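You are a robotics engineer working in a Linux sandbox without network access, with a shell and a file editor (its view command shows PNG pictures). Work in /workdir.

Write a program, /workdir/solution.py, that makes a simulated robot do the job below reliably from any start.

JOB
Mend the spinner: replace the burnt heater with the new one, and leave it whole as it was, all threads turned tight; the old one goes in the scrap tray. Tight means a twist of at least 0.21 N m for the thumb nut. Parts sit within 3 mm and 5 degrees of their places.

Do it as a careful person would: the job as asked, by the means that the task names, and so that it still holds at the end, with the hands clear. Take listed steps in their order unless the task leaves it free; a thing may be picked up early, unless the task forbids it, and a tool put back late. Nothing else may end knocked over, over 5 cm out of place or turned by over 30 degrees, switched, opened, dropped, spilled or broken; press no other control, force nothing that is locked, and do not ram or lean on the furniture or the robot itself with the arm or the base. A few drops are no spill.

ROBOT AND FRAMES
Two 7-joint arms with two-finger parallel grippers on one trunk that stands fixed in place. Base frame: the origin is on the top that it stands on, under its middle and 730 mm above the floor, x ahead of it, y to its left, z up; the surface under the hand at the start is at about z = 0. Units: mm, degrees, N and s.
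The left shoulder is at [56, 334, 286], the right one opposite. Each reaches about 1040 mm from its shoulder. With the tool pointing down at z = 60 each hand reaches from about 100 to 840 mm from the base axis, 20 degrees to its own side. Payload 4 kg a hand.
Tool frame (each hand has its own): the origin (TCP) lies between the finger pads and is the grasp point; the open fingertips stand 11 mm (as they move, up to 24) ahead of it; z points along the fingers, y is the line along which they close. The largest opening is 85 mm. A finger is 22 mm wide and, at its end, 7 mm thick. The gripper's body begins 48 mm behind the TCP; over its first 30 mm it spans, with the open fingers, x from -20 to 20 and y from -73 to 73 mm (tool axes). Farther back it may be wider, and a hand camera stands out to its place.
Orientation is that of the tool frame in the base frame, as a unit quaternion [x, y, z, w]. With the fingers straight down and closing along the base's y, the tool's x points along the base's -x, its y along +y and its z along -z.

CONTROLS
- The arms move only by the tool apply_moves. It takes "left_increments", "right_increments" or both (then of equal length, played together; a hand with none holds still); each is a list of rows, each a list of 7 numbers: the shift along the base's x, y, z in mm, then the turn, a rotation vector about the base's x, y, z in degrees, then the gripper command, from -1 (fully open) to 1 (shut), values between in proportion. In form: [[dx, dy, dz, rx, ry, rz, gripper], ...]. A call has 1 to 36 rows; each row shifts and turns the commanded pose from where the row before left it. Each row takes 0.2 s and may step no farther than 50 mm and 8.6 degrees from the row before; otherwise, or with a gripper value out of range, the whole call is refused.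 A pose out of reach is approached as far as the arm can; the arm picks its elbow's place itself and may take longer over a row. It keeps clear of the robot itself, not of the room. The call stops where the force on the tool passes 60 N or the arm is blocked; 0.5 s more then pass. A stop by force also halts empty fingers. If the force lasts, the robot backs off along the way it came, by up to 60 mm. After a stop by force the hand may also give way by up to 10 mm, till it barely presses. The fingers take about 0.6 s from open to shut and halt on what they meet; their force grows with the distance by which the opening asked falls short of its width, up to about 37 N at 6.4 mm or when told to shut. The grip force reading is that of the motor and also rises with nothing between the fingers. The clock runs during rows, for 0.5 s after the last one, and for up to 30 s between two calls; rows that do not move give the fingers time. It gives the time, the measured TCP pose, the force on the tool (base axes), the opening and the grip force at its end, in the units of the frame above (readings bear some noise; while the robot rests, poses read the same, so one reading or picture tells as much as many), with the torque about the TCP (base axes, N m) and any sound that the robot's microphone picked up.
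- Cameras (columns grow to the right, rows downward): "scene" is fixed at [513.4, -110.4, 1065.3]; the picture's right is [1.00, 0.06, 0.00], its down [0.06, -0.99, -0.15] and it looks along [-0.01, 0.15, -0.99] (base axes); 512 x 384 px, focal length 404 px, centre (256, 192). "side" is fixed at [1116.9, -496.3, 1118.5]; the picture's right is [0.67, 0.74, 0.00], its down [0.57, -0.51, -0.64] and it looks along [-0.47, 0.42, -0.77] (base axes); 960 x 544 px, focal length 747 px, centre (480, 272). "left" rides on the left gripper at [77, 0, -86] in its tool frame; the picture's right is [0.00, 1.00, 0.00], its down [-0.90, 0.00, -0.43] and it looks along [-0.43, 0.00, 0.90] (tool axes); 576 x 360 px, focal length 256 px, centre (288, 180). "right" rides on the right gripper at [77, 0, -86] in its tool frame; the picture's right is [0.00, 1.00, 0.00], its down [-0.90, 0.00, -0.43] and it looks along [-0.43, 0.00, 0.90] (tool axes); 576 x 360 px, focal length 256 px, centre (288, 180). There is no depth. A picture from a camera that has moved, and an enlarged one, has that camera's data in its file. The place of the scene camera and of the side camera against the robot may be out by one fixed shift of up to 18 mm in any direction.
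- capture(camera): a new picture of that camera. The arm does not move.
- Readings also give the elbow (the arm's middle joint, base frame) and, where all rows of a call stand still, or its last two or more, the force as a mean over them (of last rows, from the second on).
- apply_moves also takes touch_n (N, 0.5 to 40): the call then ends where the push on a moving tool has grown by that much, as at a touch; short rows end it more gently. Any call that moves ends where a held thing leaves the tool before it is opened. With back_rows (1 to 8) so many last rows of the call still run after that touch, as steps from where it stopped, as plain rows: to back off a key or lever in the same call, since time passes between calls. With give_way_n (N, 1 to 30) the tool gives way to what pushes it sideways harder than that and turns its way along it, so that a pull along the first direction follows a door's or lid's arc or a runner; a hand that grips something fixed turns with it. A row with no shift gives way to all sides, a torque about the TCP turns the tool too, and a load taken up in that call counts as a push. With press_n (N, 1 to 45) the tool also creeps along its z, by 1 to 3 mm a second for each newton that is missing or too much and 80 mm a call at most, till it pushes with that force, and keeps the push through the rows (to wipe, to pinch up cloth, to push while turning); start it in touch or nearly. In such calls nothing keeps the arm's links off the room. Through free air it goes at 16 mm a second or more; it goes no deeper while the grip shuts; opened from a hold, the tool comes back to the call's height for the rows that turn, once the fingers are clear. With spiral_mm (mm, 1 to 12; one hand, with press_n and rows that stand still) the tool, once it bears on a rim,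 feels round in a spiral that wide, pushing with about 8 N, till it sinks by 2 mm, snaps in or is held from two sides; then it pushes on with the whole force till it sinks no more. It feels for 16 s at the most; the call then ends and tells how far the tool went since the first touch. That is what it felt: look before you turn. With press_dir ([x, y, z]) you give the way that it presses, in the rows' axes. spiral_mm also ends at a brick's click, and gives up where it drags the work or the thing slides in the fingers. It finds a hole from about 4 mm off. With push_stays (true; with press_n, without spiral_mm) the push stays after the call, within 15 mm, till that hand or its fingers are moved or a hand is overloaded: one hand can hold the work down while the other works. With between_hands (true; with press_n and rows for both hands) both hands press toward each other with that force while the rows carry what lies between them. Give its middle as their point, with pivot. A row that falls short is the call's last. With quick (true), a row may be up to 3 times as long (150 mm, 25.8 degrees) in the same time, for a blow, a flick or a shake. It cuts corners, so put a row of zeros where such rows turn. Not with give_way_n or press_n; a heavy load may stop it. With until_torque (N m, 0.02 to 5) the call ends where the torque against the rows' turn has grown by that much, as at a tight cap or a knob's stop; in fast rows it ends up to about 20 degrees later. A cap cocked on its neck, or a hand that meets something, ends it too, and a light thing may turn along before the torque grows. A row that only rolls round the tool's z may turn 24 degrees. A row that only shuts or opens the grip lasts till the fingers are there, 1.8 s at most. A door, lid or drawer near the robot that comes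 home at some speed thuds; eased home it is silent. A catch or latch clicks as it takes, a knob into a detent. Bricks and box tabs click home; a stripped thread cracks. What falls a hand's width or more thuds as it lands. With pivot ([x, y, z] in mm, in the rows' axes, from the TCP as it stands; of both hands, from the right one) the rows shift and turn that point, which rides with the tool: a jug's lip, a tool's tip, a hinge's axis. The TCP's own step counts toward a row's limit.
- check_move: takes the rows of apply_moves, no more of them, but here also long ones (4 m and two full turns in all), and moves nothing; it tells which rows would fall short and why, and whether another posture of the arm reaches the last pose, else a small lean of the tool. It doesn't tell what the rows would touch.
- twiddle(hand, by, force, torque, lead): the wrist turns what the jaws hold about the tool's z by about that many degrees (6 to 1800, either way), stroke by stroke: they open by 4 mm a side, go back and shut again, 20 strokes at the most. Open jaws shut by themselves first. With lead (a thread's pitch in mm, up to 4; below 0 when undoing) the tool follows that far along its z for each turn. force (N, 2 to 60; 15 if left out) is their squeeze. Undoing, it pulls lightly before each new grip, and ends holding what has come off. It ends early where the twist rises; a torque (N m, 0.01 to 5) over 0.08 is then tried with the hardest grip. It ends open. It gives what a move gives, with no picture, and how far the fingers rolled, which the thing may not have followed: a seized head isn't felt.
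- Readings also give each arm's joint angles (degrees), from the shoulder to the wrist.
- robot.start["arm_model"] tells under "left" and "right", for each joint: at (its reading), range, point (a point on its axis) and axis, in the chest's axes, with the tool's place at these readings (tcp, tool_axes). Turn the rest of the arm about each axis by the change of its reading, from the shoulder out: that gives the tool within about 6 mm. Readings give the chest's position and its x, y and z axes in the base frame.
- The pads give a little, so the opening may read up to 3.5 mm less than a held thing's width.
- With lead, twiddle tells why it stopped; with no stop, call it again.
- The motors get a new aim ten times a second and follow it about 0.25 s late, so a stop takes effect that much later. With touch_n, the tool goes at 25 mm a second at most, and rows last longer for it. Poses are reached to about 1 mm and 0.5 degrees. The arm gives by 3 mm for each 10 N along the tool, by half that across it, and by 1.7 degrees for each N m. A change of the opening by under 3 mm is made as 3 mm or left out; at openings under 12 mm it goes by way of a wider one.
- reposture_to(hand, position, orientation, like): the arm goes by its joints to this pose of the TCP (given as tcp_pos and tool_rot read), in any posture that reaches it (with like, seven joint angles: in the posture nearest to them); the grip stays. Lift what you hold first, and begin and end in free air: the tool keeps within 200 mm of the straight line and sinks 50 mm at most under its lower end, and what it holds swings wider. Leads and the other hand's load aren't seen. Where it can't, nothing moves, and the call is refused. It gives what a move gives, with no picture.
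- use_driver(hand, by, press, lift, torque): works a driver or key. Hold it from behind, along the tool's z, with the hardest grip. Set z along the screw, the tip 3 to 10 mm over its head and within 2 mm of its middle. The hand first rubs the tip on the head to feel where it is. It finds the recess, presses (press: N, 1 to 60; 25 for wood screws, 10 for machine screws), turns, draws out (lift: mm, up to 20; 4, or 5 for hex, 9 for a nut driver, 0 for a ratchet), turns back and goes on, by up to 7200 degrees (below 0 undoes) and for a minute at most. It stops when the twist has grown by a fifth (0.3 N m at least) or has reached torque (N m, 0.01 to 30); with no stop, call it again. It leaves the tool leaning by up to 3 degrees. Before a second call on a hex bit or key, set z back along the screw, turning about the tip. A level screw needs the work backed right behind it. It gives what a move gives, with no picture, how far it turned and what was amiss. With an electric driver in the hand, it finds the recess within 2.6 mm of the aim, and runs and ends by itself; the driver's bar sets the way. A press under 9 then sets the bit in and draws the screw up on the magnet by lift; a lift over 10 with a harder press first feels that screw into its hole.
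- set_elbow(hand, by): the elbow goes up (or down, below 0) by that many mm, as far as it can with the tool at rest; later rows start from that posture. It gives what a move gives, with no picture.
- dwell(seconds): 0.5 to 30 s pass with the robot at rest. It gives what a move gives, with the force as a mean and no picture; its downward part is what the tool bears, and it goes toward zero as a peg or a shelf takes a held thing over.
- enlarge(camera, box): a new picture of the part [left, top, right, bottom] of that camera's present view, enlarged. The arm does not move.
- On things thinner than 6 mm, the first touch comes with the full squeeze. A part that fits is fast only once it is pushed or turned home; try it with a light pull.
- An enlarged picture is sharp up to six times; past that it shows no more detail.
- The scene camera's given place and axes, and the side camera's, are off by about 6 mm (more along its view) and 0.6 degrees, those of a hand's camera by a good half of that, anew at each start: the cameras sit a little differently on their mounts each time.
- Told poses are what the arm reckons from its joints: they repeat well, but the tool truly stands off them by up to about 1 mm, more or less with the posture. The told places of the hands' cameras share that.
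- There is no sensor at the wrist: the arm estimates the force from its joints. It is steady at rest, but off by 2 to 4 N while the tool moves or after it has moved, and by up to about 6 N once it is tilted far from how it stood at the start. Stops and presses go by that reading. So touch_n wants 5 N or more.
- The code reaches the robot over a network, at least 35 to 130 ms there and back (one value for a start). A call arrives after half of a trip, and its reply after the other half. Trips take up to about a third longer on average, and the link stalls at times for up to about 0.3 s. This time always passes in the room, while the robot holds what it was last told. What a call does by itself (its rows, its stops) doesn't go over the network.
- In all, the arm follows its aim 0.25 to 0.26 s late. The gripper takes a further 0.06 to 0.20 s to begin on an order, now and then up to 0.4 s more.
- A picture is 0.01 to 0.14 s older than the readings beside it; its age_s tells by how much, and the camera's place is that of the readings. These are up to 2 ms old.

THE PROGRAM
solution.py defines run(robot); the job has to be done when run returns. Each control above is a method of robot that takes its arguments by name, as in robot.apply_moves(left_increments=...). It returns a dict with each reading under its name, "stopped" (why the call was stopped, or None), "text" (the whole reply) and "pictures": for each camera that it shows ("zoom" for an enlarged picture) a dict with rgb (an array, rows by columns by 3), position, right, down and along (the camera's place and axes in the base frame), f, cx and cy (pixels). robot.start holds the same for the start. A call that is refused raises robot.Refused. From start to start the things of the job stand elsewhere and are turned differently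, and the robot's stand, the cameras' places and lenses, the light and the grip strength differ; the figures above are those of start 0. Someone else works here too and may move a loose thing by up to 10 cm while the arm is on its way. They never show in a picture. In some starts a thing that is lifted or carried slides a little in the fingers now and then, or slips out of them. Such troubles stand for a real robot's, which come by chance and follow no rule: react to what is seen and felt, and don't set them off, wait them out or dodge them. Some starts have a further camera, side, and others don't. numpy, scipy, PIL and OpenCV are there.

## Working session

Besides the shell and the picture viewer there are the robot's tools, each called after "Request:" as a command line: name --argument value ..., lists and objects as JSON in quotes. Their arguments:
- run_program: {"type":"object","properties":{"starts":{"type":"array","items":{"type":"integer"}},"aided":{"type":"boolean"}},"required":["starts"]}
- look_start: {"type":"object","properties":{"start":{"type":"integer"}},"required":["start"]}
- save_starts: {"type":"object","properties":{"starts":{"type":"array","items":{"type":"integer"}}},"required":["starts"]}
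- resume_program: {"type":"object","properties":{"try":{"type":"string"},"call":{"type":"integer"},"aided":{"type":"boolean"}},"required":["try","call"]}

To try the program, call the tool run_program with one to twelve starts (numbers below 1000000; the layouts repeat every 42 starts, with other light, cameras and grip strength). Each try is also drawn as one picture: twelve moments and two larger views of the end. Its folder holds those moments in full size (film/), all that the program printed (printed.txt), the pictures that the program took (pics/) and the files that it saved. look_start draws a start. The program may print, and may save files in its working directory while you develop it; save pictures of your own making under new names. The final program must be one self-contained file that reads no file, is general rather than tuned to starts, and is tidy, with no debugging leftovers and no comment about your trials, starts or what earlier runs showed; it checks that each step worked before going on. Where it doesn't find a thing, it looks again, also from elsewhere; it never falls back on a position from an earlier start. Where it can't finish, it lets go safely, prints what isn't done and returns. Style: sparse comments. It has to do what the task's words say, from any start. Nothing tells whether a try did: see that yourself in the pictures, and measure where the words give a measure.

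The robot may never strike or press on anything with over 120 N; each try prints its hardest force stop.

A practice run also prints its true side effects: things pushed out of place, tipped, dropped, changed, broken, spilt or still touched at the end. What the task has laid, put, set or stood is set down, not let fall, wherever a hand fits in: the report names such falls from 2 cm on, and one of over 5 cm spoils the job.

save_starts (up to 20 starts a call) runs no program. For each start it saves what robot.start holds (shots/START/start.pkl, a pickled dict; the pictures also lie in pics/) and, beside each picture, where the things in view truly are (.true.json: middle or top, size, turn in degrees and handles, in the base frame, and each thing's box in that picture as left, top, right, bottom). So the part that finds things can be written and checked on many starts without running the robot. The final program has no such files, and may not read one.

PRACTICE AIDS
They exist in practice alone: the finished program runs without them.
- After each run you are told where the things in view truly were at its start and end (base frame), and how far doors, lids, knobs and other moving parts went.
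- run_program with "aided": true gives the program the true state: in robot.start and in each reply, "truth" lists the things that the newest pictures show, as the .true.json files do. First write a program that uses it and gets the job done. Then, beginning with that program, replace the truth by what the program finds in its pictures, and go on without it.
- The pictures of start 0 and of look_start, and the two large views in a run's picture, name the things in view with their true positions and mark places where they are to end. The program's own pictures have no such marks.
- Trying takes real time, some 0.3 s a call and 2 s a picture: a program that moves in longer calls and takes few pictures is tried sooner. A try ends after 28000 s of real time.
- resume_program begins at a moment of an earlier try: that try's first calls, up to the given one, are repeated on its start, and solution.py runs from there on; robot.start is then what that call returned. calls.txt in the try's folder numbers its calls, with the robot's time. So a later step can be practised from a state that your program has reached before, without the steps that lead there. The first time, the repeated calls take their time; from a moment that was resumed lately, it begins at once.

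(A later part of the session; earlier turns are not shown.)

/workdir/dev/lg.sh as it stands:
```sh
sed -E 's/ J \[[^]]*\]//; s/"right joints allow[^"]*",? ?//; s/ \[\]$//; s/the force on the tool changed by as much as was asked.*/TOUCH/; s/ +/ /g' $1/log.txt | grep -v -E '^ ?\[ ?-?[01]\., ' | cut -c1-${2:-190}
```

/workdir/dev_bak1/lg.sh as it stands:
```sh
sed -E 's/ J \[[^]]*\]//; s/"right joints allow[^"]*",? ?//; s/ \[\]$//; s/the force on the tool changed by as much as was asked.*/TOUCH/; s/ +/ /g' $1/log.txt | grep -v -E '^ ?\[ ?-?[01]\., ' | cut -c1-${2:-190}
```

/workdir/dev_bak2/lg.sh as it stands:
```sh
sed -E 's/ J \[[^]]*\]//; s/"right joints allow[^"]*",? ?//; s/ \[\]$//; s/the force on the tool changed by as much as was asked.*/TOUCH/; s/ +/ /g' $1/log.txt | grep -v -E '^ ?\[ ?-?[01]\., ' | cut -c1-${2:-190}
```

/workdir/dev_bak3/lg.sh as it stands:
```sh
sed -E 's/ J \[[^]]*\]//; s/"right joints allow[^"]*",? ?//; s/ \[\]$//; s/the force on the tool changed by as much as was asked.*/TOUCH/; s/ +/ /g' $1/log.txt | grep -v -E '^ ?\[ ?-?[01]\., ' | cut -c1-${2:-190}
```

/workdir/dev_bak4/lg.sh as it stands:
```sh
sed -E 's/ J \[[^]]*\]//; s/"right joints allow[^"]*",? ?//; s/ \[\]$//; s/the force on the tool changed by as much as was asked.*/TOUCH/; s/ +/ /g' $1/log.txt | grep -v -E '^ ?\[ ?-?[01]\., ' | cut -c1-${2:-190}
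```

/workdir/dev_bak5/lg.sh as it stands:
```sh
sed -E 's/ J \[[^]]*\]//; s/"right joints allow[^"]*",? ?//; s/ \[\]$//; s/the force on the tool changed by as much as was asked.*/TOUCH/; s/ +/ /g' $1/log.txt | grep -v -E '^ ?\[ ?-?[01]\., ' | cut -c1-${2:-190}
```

```bash
cd /workdir && cat dev/p2_arm.py; cat dev/edges.py; cat dev/build.sh
```

```text
class Arm:
    """Keeps the commanded pose of one arm, so that it can be sent to places rather than by steps."""

    def __init__(self, robot, hand):
        self.robot, self.hand, self.reading = robot, hand, robot.start
        self.shoulder = at_height(robot.start["arm_model"][hand]["point"][0], robot.start["chest position"][2])
        self.grip = 1 - min(self.read("gripper_width"), 85) / 42.5
        self.holding = False
        self.sync()

    def read(self, name):
        return np.array(self.reading[f"{self.hand}_{name}"], float)

    def sync(self):
        self.pos, self.rot = self.read("tcp_pos"), Rot.from_quat(self.read("tool_rot"))
        x, y, z = self.rot.as_matrix().T
        joints = self.read("joint angles")
        rough = self.facing(self.pos, joints[6])
        self.yaw = rough + wrap(np.degrees(np.arctan2(-y[0], y[1])) - rough)
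        self.pitch = np.degrees(np.arctan2(x[2], -z[2]))

    def bearing(self, point):
        return angle_of(point - self.shoulder)

    def facing(self, point, wrist=0.0):
        """The yaw at that point with the last joint at about wrist; at 0 the camera is on the far side."""
        return self.bearing(point) - 180 + wrist

    def pitch_for(self, *points, yaw=None):
        """The least pitch that brings the wrist within the arm's reach at all these points."""
        for pitch in sorted(range(-24, 45, 2), key=abs):
            wrists = [p - attitude(self.facing(p) if yaw is None else yaw, pitch).apply(309 * UP) for p in points]
            if all(255 < np.linalg.norm(wrist - self.shoulder) < 712 for wrist in wrists):
                return pitch
        return 44 if apart(points[0], self.shoulder) > 500 else 0

    def yaw_along(self, way, point):
        """The yaw at that point at which the jaws close along that way."""
        return self.facing(point) + wrap(2 * (angle_of(way) + 90 - self.facing(point))) / 2

    def move(self, pos=None, yaw=None, pitch=None, step=40.0, turn=8.4, **how):
        """Goes there in a straight line; False if it was stopped or fell short."""
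        start = np.r_[self.pos, self.yaw, self.pitch]
        goal = np.r_[self.pos if pos is None else pos, self.yaw if yaw is None else yaw,
                     self.pitch if pitch is None else pitch]
        way = goal - start
        count = int(np.ceil(max(1, np.linalg.norm(way[:3]) / step, np.hypot(*way[3:]) / turn)))
        for first in range(0, count, 36):
            rows = []
            for k in range(first, min(first + 36, count)):
                aim = start + way * (k + 1) / count
                # Rows count in tenths, so each one makes up for the rounding of the one before.
                shift = np.round(aim[:3] - self.pos, 1)
                spin = (attitude(*aim[3:]) * self.rot.inv()).as_rotvec(degrees=True) * (yaw is not None)
                spin = np.round(spin * min(1, 8.5 / (np.linalg.norm(spin) + 1e-9)), 1)
                self.pos, self.rot = self.pos + shift, Rot.from_rotvec(spin, degrees=True) * self.rot
                rows.append([*shift.tolist(), *spin.tolist(), float(self.grip)])
            self.yaw, self.pitch = aim[3:]
            self.reading = self.robot.apply_moves(**{f"{self.hand}_increments": rows}, **how)
            miss = self.read("tcp_pos") - self.pos
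            askew = np.degrees((Rot.from_quat(self.read("tool_rot")) * self.rot.inv()).magnitude())
            free = np.linalg.norm(self.read("contact_force")) < 5
            if self.reading["stopped"] or "press_n" in how or free and (np.linalg.norm(miss) > 4 or askew > 3):
                self.sync()
                return False
            if free and way.any():
                self.pos = self.pos + 0.25 * miss
        return True

    def jaws(self, width):
        self.grip = float(np.clip(1 - width / 42.5, -1, 1))
        self.move()
        return float(self.read("gripper_width"))

    def settle(self):
        self.reading = self.robot.dwell(seconds=0.5)

    def swing(self, pos, rot):
        """Goes to any pose in free air, turning the shortest way."""
        way = np.r_[pos - self.pos, (rot * self.rot.inv()).as_rotvec(degrees=True)]
        count = int(max(np.linalg.norm(way[:3]) / 30, np.linalg.norm(way[3:]) / 6)) + 1
        steps = np.diff(np.round(np.outer(np.arange(count + 1) / count, way), 1), axis=0)
        rows = [[*step, self.grip] for step in steps.tolist()]
        self.reading = self.robot.apply_moves(**{f"{self.hand}_increments": rows})
        self.sync()

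    def stand_over(self, point):
        """Goes there with the elbow up and the last joint in the middle of its range."""
        yaw, like = self.facing(point), [float(self.bearing(point)), 30, 0, 70, 0, 80, 0]
        try:
            self.reading = self.robot.reposture_to(
                hand=self.hand, position=point.tolist(), orientation=attitude(yaw).as_quat().tolist(), like=like)
            self.sync()
        except self.robot.Refused:
            self.move(point, yaw, 0)

    def stand_aside(self):
        self.stand_over(np.array([290.0, 1.4 * self.shoulder[1], 420.0]))


# ---- dev: stand heaters on edge at many places, to practise the recovery
_rng = [None]; _left = {}
_go = Job.go
def _go2(self, pos, yaw, pitch=0.0, clear=CLEAR):
    if _rng[0] is None:
        _rng[0] = np.random.default_rng(int(sum(abs(np.array(t.get('centre', [0]))).sum() for t in self.robot.start['truth'] if t['name'] == 'hire floss maker')) + 1000 * SALT)
    part, arm, r = self.held, self.arm, _rng[0]
    if part in self.heaters and part.name not in _left and arm.hand == 'right' and apart(pos, arm.pos) > 40 and part.upright and 'pick' not in _stack:
        _left[part.name] = COUNT if part is self.old else 0
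        way = (self.scrap.place - self.spares.place) * [1, 1, 0]; way /= np.linalg.norm(way)
        spot = at_height(self.machine + 170 * way + 190 * np.cross(way, UP), 48); y = arm.facing(spot)
        self.step(at_height(arm.pos, 200)); self.step(at_height(spot, 200), y, 30); self.step(at_height(spot, 200), y, 76); self.step(spot + 40 * UP, step=10, touch_n=12); self.step(spot, step=5, touch_n=8)
        LOG('!!DROP', part.name, arm.pos, arm.pitch)
        arm.jaws(85); arm.move(at_height(arm.pos, 200)); arm.move(arm.pos, arm.facing(arm.pos), 0); arm.jaws(0); self.check_grip()
    return _go(self, pos, yaw, pitch, clear)
Job.go = _go2
_turn = Job.turn_over
def _turn2(self, part):
    r, arm = _rng[0], self.arm
    if part.face is not ON_EDGE or not _left.get(part.name): return _turn(self, part)
    _left[part.name] -= 1
    tray = self.scrap if part is self.old else self.spares
    way = (tray.place - self.machine) * [1, 1, 0]; L = np.linalg.norm(way); way /= L
    where = r.choice(['tray', 'bench', 'bowl'], p=[0.5, 0.25, 0.25])
    for _ in range(200):
        if where == 'tray': spot = tray.place + [*r.uniform(-28, 28, 2), 0]
        elif where == 'bench': spot = self.machine + r.uniform(165, 260) * heading(angle_of(way) + r.uniform(-70, 20) * (1 if part is self.old else -1))
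        else: spot = at_height(self.machine + r.uniform(62, 82) * heading(r.uniform(0, 360)), BOWL_FLOOR)
        if where == 'tray' or where == 'bench' and apart(spot, tray.place) > 125 and apart(spot, [0, 0]) > 150 or where == 'bowl' and self.room_at(part, spot) > 31: break
    yaw = arm.facing(spot, r.uniform(-90, 90) if apart(spot, arm.shoulder) < 690 else r.uniform(-40, 40))
    pitch = arm.pitch_for(spot + 64 * UP, at_height(spot, CLEAR), yaw=yaw)
    self.in_hand = self.in_hand[0], pitch; top = spot + 28 * UP
    self.go(*self.pose_for(top + 45 * UP, yaw)); self.lower(top); self.release()
    LOG('!!DROP', part.name, where, part.place, yaw, pitch)
    part.place = at_height(part.place + r.uniform(0, 90) * heading(r.uniform(0, 360)), 30)
    part.place = at_height(part.place, self.resting_heights(part, part.place)[0])
Job.turn_over = _turn2
_pick = Job.pick
Job.pick = lambda self, part, pitch=0: _pick(self, part, 0 if part is self.old and part.name not in _left else pitch)
cd /workdir; cat dev/p1_vision.py dev/p2_arm.py dev/p3_job.py > dev/main.py
if [ "$1" = final ]; then cp dev/main.py solution.py
elif [ "$1" = slips ]; then (cat dev/main.py dev/hooks.py dev/slips.py; echo "SALT, COUNT = $2, $3") > solution.py
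elif [ "$1" = edges ]; then (cat dev/main.py dev/hooks.py dev/edges.py; echo "SALT, COUNT, TIP = $2, $3, $4") > solution.py
elif [ "$1" = moves ]; then (cat dev/main.py dev/hooks.py dev/moves.py; echo "SALT = $2") > solution.py
else cat dev/main.py dev/hooks.py > solution.py; fi
python3 -m py_compile solution.py && wc -l dev/main.py; awk 'length > 120 {print "long line "FNR}' dev/main.py
```

```bash
cd /workdir && ls runs/030_start19; cat runs/030_start19/printed.txt | cut -c1-260 | head -80
```

```text
calls.txt
film
film.png
log.txt
p001_find_machine.pkl
p002_calibrate_camera.pkl
p003_calibrate_camera.pkl
p004_calibrate_camera.pkl
p005_calibrate_camera.pkl
p006_calibrate_camera.pkl
p007_calibrate_camera.pkl
p008_calibrate_camera.pkl
p009_calibrate_camera.pkl
p010_calibrate_camera.pkl
p011_survey.pkl
p012_survey.pkl
p013_see_machine.pkl
p014_see_machine.pkl
p015_measure.pkl
p016_measure.pkl
p017_see_machine.pkl
p018_see_tray.pkl
p019_measure.pkl
p020_measure.pkl
p021_see_tray.pkl
p022_measure.pkl
p023_measure.pkl
p024_measure_on_edge.pkl
p025_measure_on_edge.pkl
p026_measure.pkl
p027_measure.pkl
p028_measure_on_edge.pkl
p029_measure_on_edge.pkl
p030_measure.pkl
p031_measure.pkl
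p032_measure_on_edge.pkl
p033_measure_on_edge.pkl
p034_see_tray.pkl
p035_measure.pkl
p036_measure.pkl
p037_measure_on_edge.pkl
p038_locate.pkl
p039_measure.pkl
p040_measure.pkl
p041_see_tray.pkl
p042_measure.pkl
p043_measure.pkl
p044_see_tray.pkl
p045_measure.pkl
p046_measure.pkl
p047_see_tray.pkl
p048_measure.pkl
p049_measure.pkl
p050_see_tray.pkl
p051_measure.pkl
p052_measure.pkl
p053_see_tray.pkl
p054_measure.pkl
p055_measure.pkl
p056_see_tray.pkl
p057_measure.pkl
p058_measure.pkl
p059_see_tray.pkl
p060_measure.pkl
p061_measure.pkl
p062_see_tray.pkl
p063_measure.pkl
p064_measure.pkl
p065_see_tray.pkl
p066_measure.pkl
p067_measure.pkl
p068_see_tray.pkl
pics
printed.txt
solution.py
the burnt heater slipped out of the fingers
the burnt heater slipped out of the fingers
Stopped: the burnt heater could not be picked up. Not done: put the burnt heater in the scrap tray; fit the new heater; put the lid on; screw the thumb nut tight; check the scrap tray.
```

```bash
cd /workdir && sh dev/lg.sh runs/030_start19 | cut -c1-200 | sed -n 30,130p
```

```text
 . match_pose 3 [435.4 19.9 -12. ] 0.69 tilt 0
 . fit_in_depth [436. 17.2 -8.6] seen 0.77
 pic 6 {'camera': 'right', 'box': [169, 118, 375, 246]}
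 . fit_in_depth [435.6 17.1 -9.3] seen 0.90
 #22 t42 appl 27[ 0.1 0. -0.1 0. 0. 220. ] g-1.00 -> [427.6, 11.3, 169.7] F [0.8, 0.0, 0.5] Mz 0.08 w 85.3 0.1
 pic 7 {'camera': 'right'}
 . match_pose 3 [441.3 8.2 -12. ] 0.75 tilt 0
 . fit_in_depth [437.8 8.6 -8.5] seen 0.79
 pic 8 {'camera': 'right', 'box': [190, 130, 392, 257]}
 . fit_in_depth [437.8 8.9 -8.9] seen 0.88
 #27 t48 appl 14[ -0.2 -0.1 0.1 0. 0. -110. ] g-1.00 -> [426.2, 11.7, 169.8] F [-0.7, -2.7, 1.8] Mz 0.04 w 85.3 0.0
 pic 9 {'camera': 'right'}
 . match_pose 3 [429.6 11.1 -12. ] 0.67 tilt 0
 . fit_in_depth [430.5 11.8 -8.7] seen 0.73
 pic 10 {'camera': 'right', 'box': [186, 110, 395, 241]}
 . fit_in_depth [430.9 11.5 -9.1] seen 0.84
 . calibrate worst 0.35
 < calibrate_camera (([434.6, 13.2, 0. ]), ([ 1.2, 0.1, -8.2, -0.1, -0.3, 0.1]), 'TRUE', ([435., 13., 58.]))
 pic 11 {'camera': 'scene'}
 pic 12 {'camera': 'side'}
 > search_tray scrap tray 
 . find_tray [ 495.6 -612.8 4. ] 0.38
 . find_tray [766.5 31.2 4. ] 0.90
 . find_tray [738.3 67.4 4. ] 0.40
 . find_tray [428.9 34.4 4. ] 0.22
 . find_tray [737.6 1.3 4. ] 0.33
 . find_tray [419.4 -1.4 4. ] 0.23
 . find_tray [772.5 12.4 4. ] 0.95
 . find_tray [780.8 18.7 4. ] 0.91
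 < search_tray None
 > search_tray spares tray 
 . find_tray [156.9 69.9 4. ] 0.93
 . find_tray [750.4 369.9 4. ] 0.06
 . find_tray [157.6 69. 4. ] 0.93
 . find_tray [156.1 54. 4. ] 0.65
 . find_tray [793.2 242.8 4. ] 0.01
 . find_tray [161.1 87.7 4. ] 0.60
 . find_tray [162. 28. 4.] 0.39
 . find_tray [172.1 49.5 4. ] 0.56
 < search_tray None
 < survey None
 > unscrew
 > see_machine
 pic 13 {'camera': 'right'}
 . match_rings [434.6 13.2 0. ] 0.66
 . fit_rings [434.5 13.2 0. ] tilt 0.0 seen 0.74
 < see_machine (([434.5, 13.2, 0. ]), '', 'TRUE', ([435., 13., 58.]))
 #36 t55 appl 1[0. 0. 0. 0. 0. 0.] g0.02 -> [426.6, 11.2, 169.7] F [-0.6, -2.2, 1.2] Mz 0.06 w 42.0 0.0
 #37 t59 appl 18[ 7.9 2. -7. 0. 0. -150.5] g0.02 -> [434.8, 13.3, 163.6] F [-0.5, -2.3, 0.0] Mz -0.11 w 42.0 0.1
 #38 t61 appl 7[ -0.1 0. -32.1 0. 0. 0. ] g0.02 {'touch_n': 8} -> [434.4, 12.8, 130.6] F [-3.0, -1.6, 1.4] Mz 0.06 w 41.5 0.1
 #39 t62 appl 1[0. 0. 0. 0. 0. 0.] g1.00 -> [434.6, 12.8, 130.8] F [-2.5, -1.7, 1.8] Mz 0.09 w 27.3 45.5
 #40 t70 appl 36[ 0. 0. 0.8 0. 0. 300. ] g1.00 -> [434.1, 13.1, 131.4] F [0.8, -0.7, 1.4] Mz -0.12 w 26.7 45.9
 #41 t71 appl 1[0. 0. 0. 0. 0. 0.] g0.02 -> [434.1, 13.1, 131.4] F [0.8, -1.1, 1.4] Mz -0.12 w 41.2 0.1
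 #42 t79 appl 36[ 0.1 0.1 0.2 0. 0. -300. ] g0.02 -> [434.5, 13.4, 131.6] F [-0.5, 0.5, -0.1] Mz -0.12 w 41.2 0.0
 #43 t80 appl 1[0. 0. 0. 0. 0. 0.] g1.00 -> [434.8, 13.3, 131.9] F [-0.5, 0.4, 0.1] Mz -0.14 w 26.7 45.8
 #44 t88 appl 36[ 0. 0. 0.8 0. 0. 300. ] g1.00 -> [434.7, 13.2, 132.6] F [-1.1, -0.9, 0.8] Mz -0.14 w 26.7 46.5
 #45 t89 appl 1[0. 0. 0. 0. 0. 0.] g0.02 -> [434.6, 13.2, 132.5] F [-1.1, -0.9, 0.6] Mz -0.1 w 41.2 0.1
 #46 t96 appl 36[ -0.1 0. 0.1 0. 0. -300. ] g0.02 -> [434.4, 13.5, 133.6] F [0.7, -0.4, 2.5] Mz -0.01 w 41.2 0.1
 #47 t98 appl 1[0. 0. 0. 0. 0. 0.] g1.00 -> [434.6, 13.1, 133.4] F [1.7, -1.2, 1.8] Mz -0.02 w 27.3 46.2
 #48 t105 appl 36[ 0. 0. 0.8 0. 0. 300. ] g1.00 -> [434.3, 13.1, 134.1] F [-1.4, -0.3, 2.5] Mz 0.05 w 27.3 46.0
 #49 t106 appl 1[0. 0. 0. 0. 0. 0.] g0.02 -> [434.3, 13.1, 134.0] F [-1.0, -0.3, 2.3] Mz 0.04 w 41.2 0.1
 #50 t114 appl 36[ 0.1 0. -0.3 0. 0. -300. ] g0.02 -> [434.7, 13.5, 133.3] F [1.5, -1.6, 2.1] Mz -0.01 w 41.2 0.0
 #51 t115 appl 1[0. 0. 0. 0. 0. 0.] g1.00 -> [434.8, 13.4, 133.2] F [1.3, -1.9, 2.4] Mz -0.01 w 27.3 45.8
 #52 t123 appl 36[ 0. 0. 0.8 0. 0. 300. ] g1.00 -> [434.9, 13.2, 134.1] F [-0.7, 1.1, -0.1] Mz -0.02 w 27.3 45.9
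 #53 t124 appl 1[0. 0. 0. 0. 0. 0.] g0.02 -> [434.9, 13.2, 134.2] F [-0.7, 0.7, -1.0] Mz 0.03 w 41.2 0.0
 #54 t132 appl 36[ -0.2 -0.1 0.1 0. 0. -300. ] g0.02 -> [434.0, 13.1, 134.6] F [0.2, -0.2, -1.0] Mz 0.0 w 41.2 0.1
 #55 t133 appl 1[0. 0. 0. 0. 0. 0.] g1.00 -> [434.5, 13.0, 134.7] F [0.0, -0.3, -0.2] Mz 0.05 w 27.3 46.0
 #56 t141 appl 36[ 0. 0. 0.8 0. 0. 300. ] g1.00 -> [434.3, 13.1, 135.6] F [1.0, -0.7, 1.8] Mz -0.12 w 27.3 45.1
 #57 t142 appl 1[0. 0. 0. 0. 0. 0.] g0.02 -> [434.3, 13.1, 135.5] F [0.9, -0.6, 1.5] Mz -0.13 w 41.2 0.1
 #58 t150 appl 36[ 0.2 0.1 -0.1 0. 0. -300. ] g0.02 -> [434.8, 13.1, 134.8] F [-0.3, 0.5, 3.7] Mz 0.05 w 41.2 0.1
 #59 t151 appl 1[0. 0. 0. 0. 0. 0.] g1.00 -> [434.7, 13.0, 134.7] F [-1.5, 0.4, 3.5] Mz 0.05 w 27.3 45.6
 #60 t159 appl 36[ 0. 0. 0.8 0. 0. 300. ] g1.00 -> [434.6, 13.1, 135.7] F [0.5, -0.8, 1.9] Mz -0.05 w 27.3 45.9
 #61 t160 appl 1[0. 0. 0. 0. 0. 0.] g0.02 -> [434.5, 13.2, 135.7] F [0.5, -0.8, 1.8] Mz -0.06 w 41.2 0.0
 #62 t168 appl 36[ -0.1 0. 0.2 0. 0. -300. ] g0.02 -> [434.1, 12.8, 135.8] F [-0.8, -1.7, 1.0] Mz -0.01 w 41.2 0.1
 #63 t169 appl 1[0. 0. 0. 0. 0. 0.] g1.00 -> [434.8, 13.4, 136.1] F [-1.9, -1.1, 1.1] Mz -0.01 w 26.7 45.6
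 #64 t176 appl 36[ 0. 0. 0.8 0. 0. 300. ] g1.00 -> [434.7, 13.1, 137.0] F [0.4, -1.7, 0.2] Mz 0.0 w 26.7 46.0
 #65 t178 appl 1[0. 0. 0. 0. 0. 0.] g0.02 -> [434.7, 13.1, 136.9] F [0.5, -1.4, 0.0] Mz 0.01 w 41.2 0.1
 #66 t185 appl 36[ 0. 0.1 0. 0. 0. -300. ] g0.02 -> [433.8, 13.3, 137.2] F [-0.3, -0.8, 0.8] Mz -0.11 w 41.2 0.1
 #67 t186 appl 1[0. 0. 0. 0. 0. 0.] g1.00 -> [434.9, 13.9, 137.2] F [0.1, 0.2, 0.4] Mz -0.1 w 26.7 45.9
 #68 t194 appl 36[ 0. 0. 0.8 0. 0. 300. ] g1.00 -> [434.9, 13.1, 137.6] F [-0.9, -0.7, 0.3] Mz -0.1 w 26.7 45.5
 #69 t196 appl 6[ 0. 0. 12. 0. 0. 0.] g1.00 {'touch_n': 9} -> [435.1, 13.3, 149.8] F [-1.6, 0.1, -0.6] Mz -0.13 w 26.7 45.9
 > hold thumb nut [434.5 13.2 140. ]
 #70 t197 appl 1[0. 0. 0. 0. 0. 0.] g1.00 -> [435.0, 13.2, 149.4] F [-1.9, -0.2, -0.6] Mz -0.14 w 26.7 45.3
 < hold (True, (([0.5, 0. , 9.4]), (0.0)))
 < unscrew None
 > park thumb nut
 > see_machine
 #71 t198 appl 1[-0.1 0. 10.3 0. 0. 0. ] g1.00 -> [434.5, 12.6, 160.2] F [-1.5, -1.1, -2.3] Mz -0.13 w 26.7 45.7
 pic 14 {'camera': 'right'}
 . match_rings [437.4 13.2 0. ] 0.59
 . fit_rings [434.8 13.3 0. ] tilt 0.0 seen 0.69
 < see_machine (([434.8, 13.3, 0. ]), '', 'TRUE', ([435., 13., 58.]))
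 > set_down [434.1 89.3 49. ] -89.51291096176115
 #74 t202 appl 13[ -0.4 75.7 -0.1 0. 0. -102. ] g1.00 -> [434.0, 88.8, 159.4] F [0.2, -1.9, 1.3] Mz -0.22 w 26.7 45.7
 #75 t204 appl 4[ 0. 0. -39.4 0. 0. 0. ] g1.00 {'touch_n': 12} -> [434.0, 88.7, 119.9] F [-1.6, 0.4, 0.8] Mz -0.15 w 26.7 46.2
 > lower [434.1 89.3 66. ]
 #76 t207 appl 11[ 0.1 0. -52.9 0. 0. 0. ] g1.00 {'touch_n': 6} -> [433.9, 89.5, 77.1] F [-1.7, -1.3, 1.2] Mz -0.06 w 26.7 45.3 ["stopped in row 11 (right hand): TOUCH
 < lower 1.6986831372440747
 > release
 #77 t208 appl 1[0. 0. 0. 0. 0. 0.] g-0.02 -> [434.2, 88.6, 77.1] F [-1.4, -1.2, 0.7] Mz -0.05 w 43.2 0.2
 #78 t209 appl 3[ 0. 0. 45. 0. 0. 0.] g-0.02 -> [433.9, 89.0, 122.7] F [-0.9, -3.2, 0.0] Mz -0.23 w 43.2 0.1
```

```bash
cd /workdir && grep -n '!!DROP\|Slipped\|> take\|< take\|< measure\|centre_in' runs/030_start19/log.txt | cut -c1-220 | sed -n 1,70p
```

```text
159:    < measure ((([434.6,  13.2, 105. ]), 'tilt 0.0'), 'TRUE', (([435.,  13., 105.]), 0, 'age', 0))
161:   > take lid  -137.504391441286 0
169:   < take True
220:    < measure ((([434.5,  13.1,  84. ]), 'tilt 0.0'), 'TRUE', (([435.,  13.,  84.]), 0, 'age', 0))
222:   > centre_in_tray burnt heater
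223:   < centre_in_tray False
224:   > take burnt heater  -137.50316079020664 0
232:   < take True
240:   !!DROP burnt heater [ 591.7 -187.4   47.9] 76.0
246:   !!EXC set_down Slipped('the burnt heater slipped out of the fingers')
247:  !!EXC scrap_old Slipped('the burnt heater slipped out of the fingers')
275:    < measure (None, 'TRUE', (([ 592., -171.,   40.]), 90, 'age', 0))
286:    < measure_on_edge ((([ 593.6, -170.3,   30. ]), 'axis 15'), 'TRUE', [([ 592., -171.,   27.]), 90, -73.0])
288:   > take burnt heater  -75.0 0
297:   < take True
308:   !!DROP burnt heater bowl [462.3 -63.6  78.7] -69.66043303805964 0
329:    < measure (None, 'TRUE', (([462., -63.,  89.]), 90, 'age', 0))
340:    < measure_on_edge ((([462.3, -62.4,  77. ]), 'axis 20'), 'TRUE', [([462., -63.,  76.]), 90, -69.0])
342:   > take burnt heater  -70.0 0
351:   < take True
361:   !!DROP burnt heater tray [786.7  48.2  32.2] -163.00023572956658 26
383:    < measure (None, 'TRUE', (([778.,  46.,  45.]), 90, 'age', 0))
393:    < measure_on_edge ((([778.9,  45.8,  30. ]), 'axis 105'), 'TRUE', [([778.,  46.,  32.]), 90, -163.0])
395:   > take burnt heater  -165.0 24
404:   < take True
407:   !!EXC pick Slipped('the burnt heater slipped out of the fingers')
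408:  !!EXC scrap_old Slipped('the burnt heater slipped out of the fingers')
436:    < measure (None, 'TRUE', (([838., 183.,  26.]), 0, 'age', 0))
443:    < measure_on_edge (None, 'TRUE', [([838., 183.,  13.]), 0, 34.0])
471:    < measure ((([839.9, 184. ,  26. ]), 'tilt 0.0'), 'TRUE', (([838., 183.,  26.]), 0, 'age', 0))
473:   > centre_in_tray burnt heater
480:   < centre_in_tray False
481:   > take burnt heater  -146.61232247191768 20
490:   < take False
513:    < measure ((([839.8, 184.1,  26. ]), 'tilt 0.0'), 'TRUE', (([838., 183.,  26.]), 0, 'age', 0))
515:   > centre_in_tray burnt heater
522:   < centre_in_tray False
523:   > take burnt heater  -146.60609331745633 20
532:   < take False
555:    < measure ((([840. , 183.8,  26. ]), 'tilt 0.0'), 'TRUE', (([838., 183.,  26.]), 0, 'age', 0))
557:   > centre_in_tray burnt heater
564:   < centre_in_tray False
565:   > take burnt heater  -146.62375531667996 20
574:   < take False
597:    < measure ((([839.7, 183.8,  26. ]), 'tilt 0.0'), 'TRUE', (([838., 183.,  26.]), 0, 'age', 0))
599:   > centre_in_tray burnt heater
606:   < centre_in_tray False
607:   > take burnt heater  -146.61584174736765 20
616:   < take False
639:    < measure ((([840. , 184.1,  26. ]), 'tilt 0.0'), 'TRUE', (([838., 183.,  26.]), 0, 'age', 0))
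641:   > centre_in_tray burnt heater
648:   < centre_in_tray False
649:   > take burnt heater  -146.61253718819353 20
658:   < take False
681:    < measure ((([839.9, 184.3,  26. ]), 'tilt 0.0'), 'TRUE', (([838., 183.,  26.]), 0, 'age', 0))
683:   > centre_in_tray burnt heater
690:   < centre_in_tray False
691:   > take burnt heater  -146.5961530282523 20
700:   < take False
723:    < measure ((([839.9, 184.1,  26. ]), 'tilt 0.0'), 'TRUE', (([838., 183.,  26.]), 0, 'age', 0))
725:   > centre_in_tray burnt heater
732:   < centre_in_tray False
733:   > take burnt heater  -146.60643556884284 20
742:   < take False
765:    < measure ((([839.8, 183.8,  26. ]), 'tilt 0.0'), 'TRUE', (([838., 183.,  26.]), 0, 'age', 0))
767:   > centre_in_tray burnt heater
774:   < centre_in_tray False
775:   > take burnt heater  -146.61924300920313 20
784:   < take False
807:    < measure ((([839.9, 184. ,  26. ]), 'tilt 0.0'), 'TRUE', (([838., 183.,  26.]), 0, 'age', 0))
```

```bash
cd /workdir && sed -n 394,408p runs/030_start19/log.txt | cut -c1-420; echo; sed -n 481,491p runs/030_start19/log.txt | cut -c1-620; for s in 23 26 31; do echo == $s; grep -n -B14 '!!EXC \(take\|pick\|turn_over\)' runs/030_start$s/log.txt | cut -c1-260 | tail -32; done
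```

```text
   < locate 
   > take burnt heater  -165.0 24
    #199 t501 appl 1[0. 0. 0. 0. 0. 0.] g-0.04  -> [749.6, 31.1, 288.6] F [-1.8, 0.0, 1.0] Mz -0.36 w 43.5 0.0 J [28 54  1 30 -1 72  0] ["right joints allow a turn about the tool's z of: [180.0, -180.0]"]
    #200 t502 appl 4[  23.8   13.  -128.6   -0.3    0.9  -12.7] g-0.04  -> [773.6, 44.5, 160.3] F [-1.1, -0.7, 2.1] Mz -0.11 w 43.5 0.1 J [ 31  63   6  34   0  61 -14] ["right joints allow a turn about the tool's z of: [170.0, -200.0]"]
    #201 t505 appl 6[  0.   -0.1 -55.3   0.    0.    0. ] g-0.04 {'touch_n': 12} -> [773.2, 43.9, 104.0] F [-0.9, -0.4, 2.6] Mz -0.17 w 43.5 0.0 J [ 31  65   6  39   1  54 -15] ["right joints allow a turn about the tool's z of: [170.0, -200.0]"]
    #202 t507 appl 8[  0.    0.2 -39.8   0.    0.    0. ] g-0.04 {'touch_n': 8} -> [773.2, 44.6, 65.0] F [-1.3, 0.7, 3.0] Mz -0.11 w 43.5 0.0 J [ 31  67   6  41   1  49 -15] ["right joints allow a turn about the tool's z of: [180.0, -210.0]"]
    > hold burnt heater [778.9  45.8  30. ]
     #203 t508 appl 1[0. 0. 0. 0. 0. 0.] g1.00  -> [773.2, 44.6, 64.9] F [-1.2, 0.9, 3.0] Mz -0.13 w 26.1 45.4 J [ 31  67   6  41   1  49 -15] ["right joints allow a turn about the tool's z of: [180.0, -210.0]"]
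    < hold (True, (([-8.8,  0. , 34.3]), (24.0)))
    #204 t511 appl 9[ 0.1 -0.1 45.   0.   0.   0. ] g1.00 {'touch_n': 14} -> [773.4, 44.4, 110.1] F [-1.2, -0.8, -0.3] Mz -0.12 w 26.1 45.8 J [ 31  65   6  39   1  54 -15] ["right joints allow a turn about the tool's z of: [170.0, -200.0]"]
   < take True
   #205 t512 appl 2[ 0.   0.  50.1  0.   0.   0. ] g1.00  -> [773.6, 44.3, 159.8] F [-0.8, 0.7, 1.0] Mz -0.12 w 0.0 36.5 J [ 31  63   5  34   1  61 -14] ["right joints allow a turn about the tool's z of: [170.0, -200.0]", 'heard: thud', 'stopped in row 2 (right hand): the held thing left the tool; the commanded pose is now the measured one']
   #206 t513 appl 1[0. 0. 0. 0. 0. 0.] g0.01  -> [773.6, 44.2, 159.8] F [-0.8, 0.0, 0.4] Mz -0.12 w 42.3 0.1 J [ 31  63   5  34   1  61 -14] ["right joints allow a turn about the tool's z of: [170.0, -200.0]"]
   !!EXC pick Slipped('the burnt heater slipped out of the fingers')
  !!EXC scrap_old Slipped('the burnt heater slipped out of the fingers')

   > take burnt heater  -146.61232247191768 20
    #237 t608 appl 1[0. 0. 0. 0. 0. 0.] g-0.73  -> [651.1, -30.5, 253.0] F [-1.5, -0.9, 3.0] Mz -0.17 w 74.5 0.1 J [27 37  0 68  0 55  0] ["right joints allow a turn about the tool's z of: [200.0, -200.0]"]
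    #238 t610 appl 8[185.  211.8 -93.4   0.    0.    6.5] g-0.73  -> [757.3, 92.2, 198.0] F [-0.6, 0.5, 1.2] Mz -0.14 w 74.5 0.0 J [31 73  5  2 -5 84  0] ['right hand out of reach, approached as far as the arm can: row 5 (row 5: joint 4 at its end (1 is at the shoulder); short by 14.0 mm and 0.0 degrees)', "right joints allow a turn about the tool's z of: [170.0, -170.0]"]
    > to_meeting
     #239 t611 appl 6[  0.   0. 202.   0.   0.   0.] g-0.73  -> [756.1, 91.3, 209.2] F [-1.4, 0.0, -1.0] Mz -0.22 w 74.5 0.0 J [31 73  5  1 -5 86  0] ['right hand out of reach, approached as far as the arm can: row 1 (row 1: joint 4 at its end (1 is at the shoulder); short by 23.0 mm and 0.0 degrees)', "right joints allow a turn about the tool's z of: [170.0, -170.0]"]
     #240 t614 repo   -> [449.3, -0.1, 400.1] F [0.7, 0.6, -0.7] Mz 0.1 w 74.5 0.1 J [ 40  28   0  52   0 100   0] 
    < to_meeting None
    #241 t618 appl 13[ 386.6  181.5 -240.1   12.1  -16.    -6.9] g-0.73  -> [663.6, 100.0, 265.1] F [-1.3, -1.9, 1.3] Mz -0.2 w 74.5 0.1 J [ 35  66   7   2  -7 100   2] ['right hand out of reach, approached as far as the arm can: row 8 (row 8: joint 4 at its end (1 is at the shoulder); short by 30.0 mm and 1.0 degrees)', "right joints allow a turn about the tool's z of: [170.0, -170.0]"]
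    #242 t619 appl 1[0. 0. 0. 0. 0. 0.] g-0.73  -> [663.6, 100.0, 265.0] F [-1.3, -1.7, 1.3] Mz -0.19 w 74.5 0.0 J [ 35  66   7   2  -7 100   2] ["right joints allow a turn about the tool's z of: [170.0, -170.0]"]
   < take False
   > locate burnt heater True
== 23
450-   < locate 
451-   > take burnt heater  -229.99999999999997 0
452-    #228 t585 appl 1[0. 0. 0. 0. 0. 0.] g-0.04  -> [618.2, -165.6, 288.7] F [1.3, 0.2, 0.2] Mz 0.16 w 44.0 0.0 J [22 22  8 88 -5 45  4] ["right joints allow a turn about the tool's z of: [220.0, -220.0]"]
453-    #229 t587 appl 9[  32.8    8.2 -128.6    6.8   22.7  -66.3] g-0.04  -> [651.7, -157.4, 159.6] F [0.3, 0.2, 0.6] Mz 0.23 w 44.0 0.0 J [ 26  49  22  59 -17  74 -56] ["right joints allow a turn about the tool's z of: [130.0, -260.0]"]
454-    #230 t590 appl 6[ -0.1  -0.1 -53.9   0.    0.    0. ] g-0.04 {'touch_n': 12} -> [651.2, -157.2, 105.8] F [-0.4, 0.8, 2.9] Mz 0.24 w 44.0 0.0 J [ 26  52  21  64 -18  67 -55] ["right joints allow a turn about the tool's z of: [140.0, -270.0]"]
455-    #231 t592 appl 8[  0.   -0.2 -40.    0.    0.    0. ] g-0.04 {'touch_n': 8} -> [651.2, -157.7, 66.2] F [0.8, -0.6, 1.2] Mz 0.2 w 44.0 0.1 J [ 26  55  21  66 -20  62 -54] ["right joints allow a turn about the tool's z of: [140.0, -270.0]"]
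456-    > hold burnt heater [ 651.3 -157.8   30. ]
457-     #232 t593 appl 1[0. 0. 0. 0. 0. 0.] g1.00  -> [651.2, -157.8, 66.1] F [0.9, -0.5, 1.2] Mz 0.2 w 26.0 38.8 J [ 26  55  21  66 -20  62 -54] ["right joints allow a turn about the tool's z of: [140.0, -270.0]"]
458-    < hold (True, (([ 0.1, -0. , 36.1]), (0.0)))
459-    #233 t595 appl 9[ 0.  0. 45.  0.  0.  0.] g1.00 {'touch_n': 14} -> [651.2, -157.7, 111.6] F [-0.8, -0.2, -2.2] Mz 0.02 w 26.0 38.0 J [ 26  52  22  63 -18  68 -55] ["right joints allow a turn about the tool's z of: [140.0, -260.0]"]
460-   < take True
461-   #234 t596 appl 2[ 0.   0.  48.8  0.   0.   0. ] g1.00  -> [651.0, -157.6, 160.1] F [-0.2, 2.0, 1.1] Mz 0.03 w 26.0 37.4 J [ 26  49  22  60 -17  74 -56] ["right joints allow a turn about the tool's z of: [130.0, -260.0]"]
462-   #235 t601 appl 19[-230.9  189.1    0.     0.     0.   154.8] g1.00  -> [420.1, 30.9, 159.8] F [1.1, 1.4, 0.5] Mz 0.11 w 6.0 36.9 J [ 35  36 -16  86  11  60  51] ["right joints allow a turn about the tool's z of: [280.0, -160.0]"]
463-   #236 t602 appl 1[0. 0. 0. 0. 0. 0.] g0.01  -> [420.9, 31.3, 159.9] F [0.6, 1.5, 0.5] Mz 0.06 w 42.0 0.1 J [ 35  36 -16  86  11  60  51] ["right joints allow a turn about the tool's z of: [280.0, -160.0]"]
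464:   !!EXC pick Slipped('the burnt heater slipped out of the fingers')
== 26
340-     < edge_match (([698.5,  33.1,  30. ]), '0.33', '110')
341-    < measure_on_edge ((([698.5,  33.1,  30. ]), 'axis 110'), 'TRUE', [([698.,  33.,  31.]), 90, -159.0])
342-   < locate 
343-   > take burnt heater  -160.0 10
344-    #174 t436 appl 1[0. 0. 0. 0. 0. 0.] g-0.04  -> [669.7, 15.8, 288.4] F [3.6, 2.7, -4.2] Mz -0.2 w 44.5 0.1 J [28 38 -4 60  3 57 -2] ["right joints allow a turn about the tool's z of: [200.0, -200.0]"]
345-    #175 t437 appl 4[  26.5   16.5 -128.7   -6.3   13.6   -9.5] g-0.04  -> [696.0, 32.6, 159.8] F [3.5, 3.6, -2.9] Mz -0.22 w 44.5 0.0 J [ 30  61   0  34   2  75 -11] ["right joints allow a turn about the tool's z of: [170.0, -200.0]"]
346-    #176 t440 appl 6[  0.    0.  -54.2   0.    0.    0. ] g-0.04 {'touch_n': 12} -> [696.2, 32.5, 105.5] F [2.1, -0.5, -0.8] Mz -0.13 w 44.5 0.0 J [ 30  63   0  40   2  68 -11] ["right joints allow a turn about the tool's z of: [180.0, -200.0]"]
347-    #177 t442 appl 8[  0.    0.  -39.9   0.    0.    0. ] g-0.04 {'touch_n': 8} -> [695.8, 32.3, 66.0] F [1.2, 2.5, -1.8] Mz -0.25 w 44.5 0.0 J [ 30  65   0  43   2  63 -11] ["right joints allow a turn about the tool's z of: [180.0, -200.0]"]
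348-    > hold burnt heater [698.5  33.1  30. ]
349-     #178 t443 appl 1[0. 0. 0. 0. 0. 0.] g1.00  -> [695.9, 32.3, 66.3] F [0.9, 2.0, -2.2] Mz -0.22 w 26.0 49.3 J [ 30  65   0  43   2  63 -11] ["right joints allow a turn about the tool's z of: [180.0, -200.0]"]
350-    < hold (True, (([-3.6,  0. , 36.2]), (10.0)))
351-    #179 t445 appl 9[ 0.1  0.  44.9  0.   0.   0. ] g1.00 {'touch_n': 14} -> [696.0, 32.5, 100.9] F [1.2, 0.0, -2.2] Mz -0.37 w 0.0 39.1 J [ 30  63   0  41   2  67 -11] ["right joints allow a turn about the tool's z of: [180.0, -200.0]", 'stopped in row 8 
352-    #180 t446 appl 1[0. 0. 0. 0. 0. 0.] g0.01  -> [696.0, 32.5, 100.9] F [1.3, 0.0, -2.2] Mz -0.38 w 41.6 0.2 J [ 30  63   0  41   2  67 -11] ["right joints allow a turn about the tool's z of: [180.0, -200.0]"]
353:    !!EXC take Slipped('the burnt heater slipped out of the fingers')
354:   !!EXC pick Slipped('the burnt heater slipped out of the fingers')
--
566-     > edge_match new heater  [ 611.5 -248.    30. ] 30
567-     < edge_match (([ 611.5, -248. ,   30. ]), '0.59', '5')
568-    < measure_on_edge ((([ 611.5, -248. ,   30. ]), 'axis 5'), 'TRUE', [([ 611., -248.,   27.]), 90, -85.0])
569-   < locate 
570-   > take new heater  -85.00000000000003 0
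571-    #283 t666 appl 1[0. 0. 0. 0. 0. 0.] g-0.04  -> [579.0, -253.2, 287.9] F [2.0, 1.4, -4.7] Mz -0.31 w 43.7 0.0 J [14 14  8 99 -4 42  4] ["right joints allow a turn about the tool's z of: [230.0, -230.0]"]
572-    #284 t669 appl 11[  32.7    4.9 -128.6  -17.9   14.1   86.6] g-0.04  -> [612.0, -248.2, 159.9] F [0.5, 0.1, -1.9] Mz -0.24 w 43.7 0.0 J [  0  42 -15  74  11  65  79] ["right joints allow a turn about the tool's z of: [300.0, -120.0]"]
573-    #285 t673 appl 6[ -0.2   0.  -54.    0.    0.    0. ] g-0.04 {'touch_n': 12} -> [611.6, -248.4, 106.4] F [1.5, 0.4, -1.6] Mz -0.14 w 43.7 0.1 J [  1  45 -14  78  12  58  78] ["right joints allow a turn about the tool's z of: [300.0, -130.0]"]
574-    #286 t675 appl 9[  0.    0.1 -40.1   0.    0.    0. ] g-0.04 {'touch_n': 8} -> [611.0, -248.2, 65.6] F [1.7, 1.6, -2.8] Mz -0.05 w 43.7 0.1 J [  1  49 -14  80  13  53  77] ["right joints allow a turn about the tool's z of: [300.0, -130.0]"]
575-    > hold new heater [ 611.5 -248.    30. ]
576-     #287 t677 appl 1[0. 0. 0. 0. 0. 0.] g1.00  -> [611.3, -248.1, 66.3] F [1.0, 1.0, -2.8] Mz -0.09 w 26.0 48.6 J [  1  49 -14  80  13  53  77] ["right joints allow a turn about the tool's z of: [300.0, -130.0]"]
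577-    < hold (True, (([ 0.1,  0. , 36.3]), (0.0)))
578-    #288 t678 appl 10[ 0.1  0.1 45.1  0.   0.   0. ] g1.00 {'touch_n': 14} -> [611.4, -247.9, 97.5] F [1.7, 2.2, -1.0] Mz -0.17 w 0.0 39.3 J [  1  46 -14  79  12  57  77] ["right joints allow a turn about the tool's z of: [300.0, -130.0]", 'stopped in row 
579-    #289 t680 appl 1[0. 0. 0. 0. 0. 0.] g0.01  -> [611.3, -247.9, 97.4] F [1.6, 1.9, -0.8] Mz -0.19 w 42.4 0.0 J [  1  46 -14  79  12  57  77] ["right joints allow a turn about the tool's z of: [300.0, -130.0]"]
580:    !!EXC take Slipped('the new heater slipped out of the fingers')
581:   !!EXC pick Slipped('the new heater slipped out of the fingers')
== 31
337-    < measure_on_edge ((([790.3,  46.9,  30. ]), 'axis 140'), 'TRUE', [([790.,  47.,  32.]), 90, -131.0])
338-   < locate 
339-   > take burnt heater  -130.0 28
340-    #174 t416 appl 1[0. 0. 0. 0. 0. 0.] g-0.04  -> [761.4, 31.9, 288.7] F [-2.4, 1.0, 1.4] Mz -0.13 w 44.0 0.0 J [ 32  56  22  26 -21  75   5] ["right joints allow a turn about the tool's z of: [180.0, -180.0]"]
341-    #175 t417 appl 4[  24.9   10.1 -128.6    1.9   -2.4   22.7] g-0.04  -> [785.7, 42.1, 160.2] F [-1.9, 0.6, 0.9] Mz -0.17 w 44.0 0.0 J [ 25  63  10  36 -25  59  36] ["right joints allow a turn about the tool's z of: [220.0, -150.0]"]
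342-    #176 t420 appl 6[  0.1  -0.1 -55.7   0.    0.    0. ] g-0.04 {'touch_n': 12} -> [785.9, 41.8, 104.0] F [-2.3, 1.0, 2.2] Mz -0.16 w 44.0 0.0 J [ 25  65   8  40 -25  52  38] ["right joints allow a turn about the tool's z of: [220.0, -150.0]"]
343-    #177 t422 appl 8[  0.    0.  -39.9   0.    0.    0. ] g-0.04 {'touch_n': 8} -> [786.1, 42.4, 63.8] F [-2.5, 0.1, 0.6] Mz 0.04 w 44.0 0.0 J [ 25  68   9  42 -28  48  41] ["right joints allow a turn about the tool's z of: [230.0, -150.0]"]
344-    > hold burnt heater [790.3  46.9  30. ]
345-     #178 t423 appl 1[0. 0. 0. 0. 0. 0.] g1.00  -> [786.2, 42.5, 64.3] F [-2.5, 0.5, 0.7] Mz -0.01 w 26.0 43.6 J [ 25  68   9  42 -28  48  41] ["right joints allow a turn about the tool's z of: [230.0, -150.0]"]
346-    < hold (True, (([-10.9,   0. ,  33.1]), (28.0)))
347-    #179 t426 appl 10[ 0.  -0.1 45.1  0.   0.   0. ] g1.00 {'touch_n': 14} -> [785.8, 42.0, 109.4] F [-2.0, 0.9, -0.5] Mz -0.1 w 24.1 1.6 J [ 25  65  10  40 -27  52  39] ["right joints allow a turn about the tool's z of: [220.0, -150.0]"]
348-   < take True
349-   #180 t427 appl 2[ 0.   0.  50.6  0.   0.   0. ] g1.00  -> [786.0, 41.7, 115.3] F [-2.4, 0.1, 0.0] Mz -0.03 w 0.0 34.0 J [ 25  65  10  40 -27  53  38] ["right joints allow a turn about the tool's z of: [220.0, -150.0]", 'stopped in row 1 (right hand): th
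350-   #181 t428 appl 1[0. 0. 0. 0. 0. 0.] g0.01  -> [786.0, 41.8, 115.3] F [-2.2, 0.2, -0.1] Mz -0.02 w 42.3 0.1 J [ 25  65  10  40 -27  53  38] ["right joints allow a turn about the tool's z of: [220.0, -150.0]"]
351:   !!EXC pick Slipped('the burnt heater slipped out of the fingers')
```

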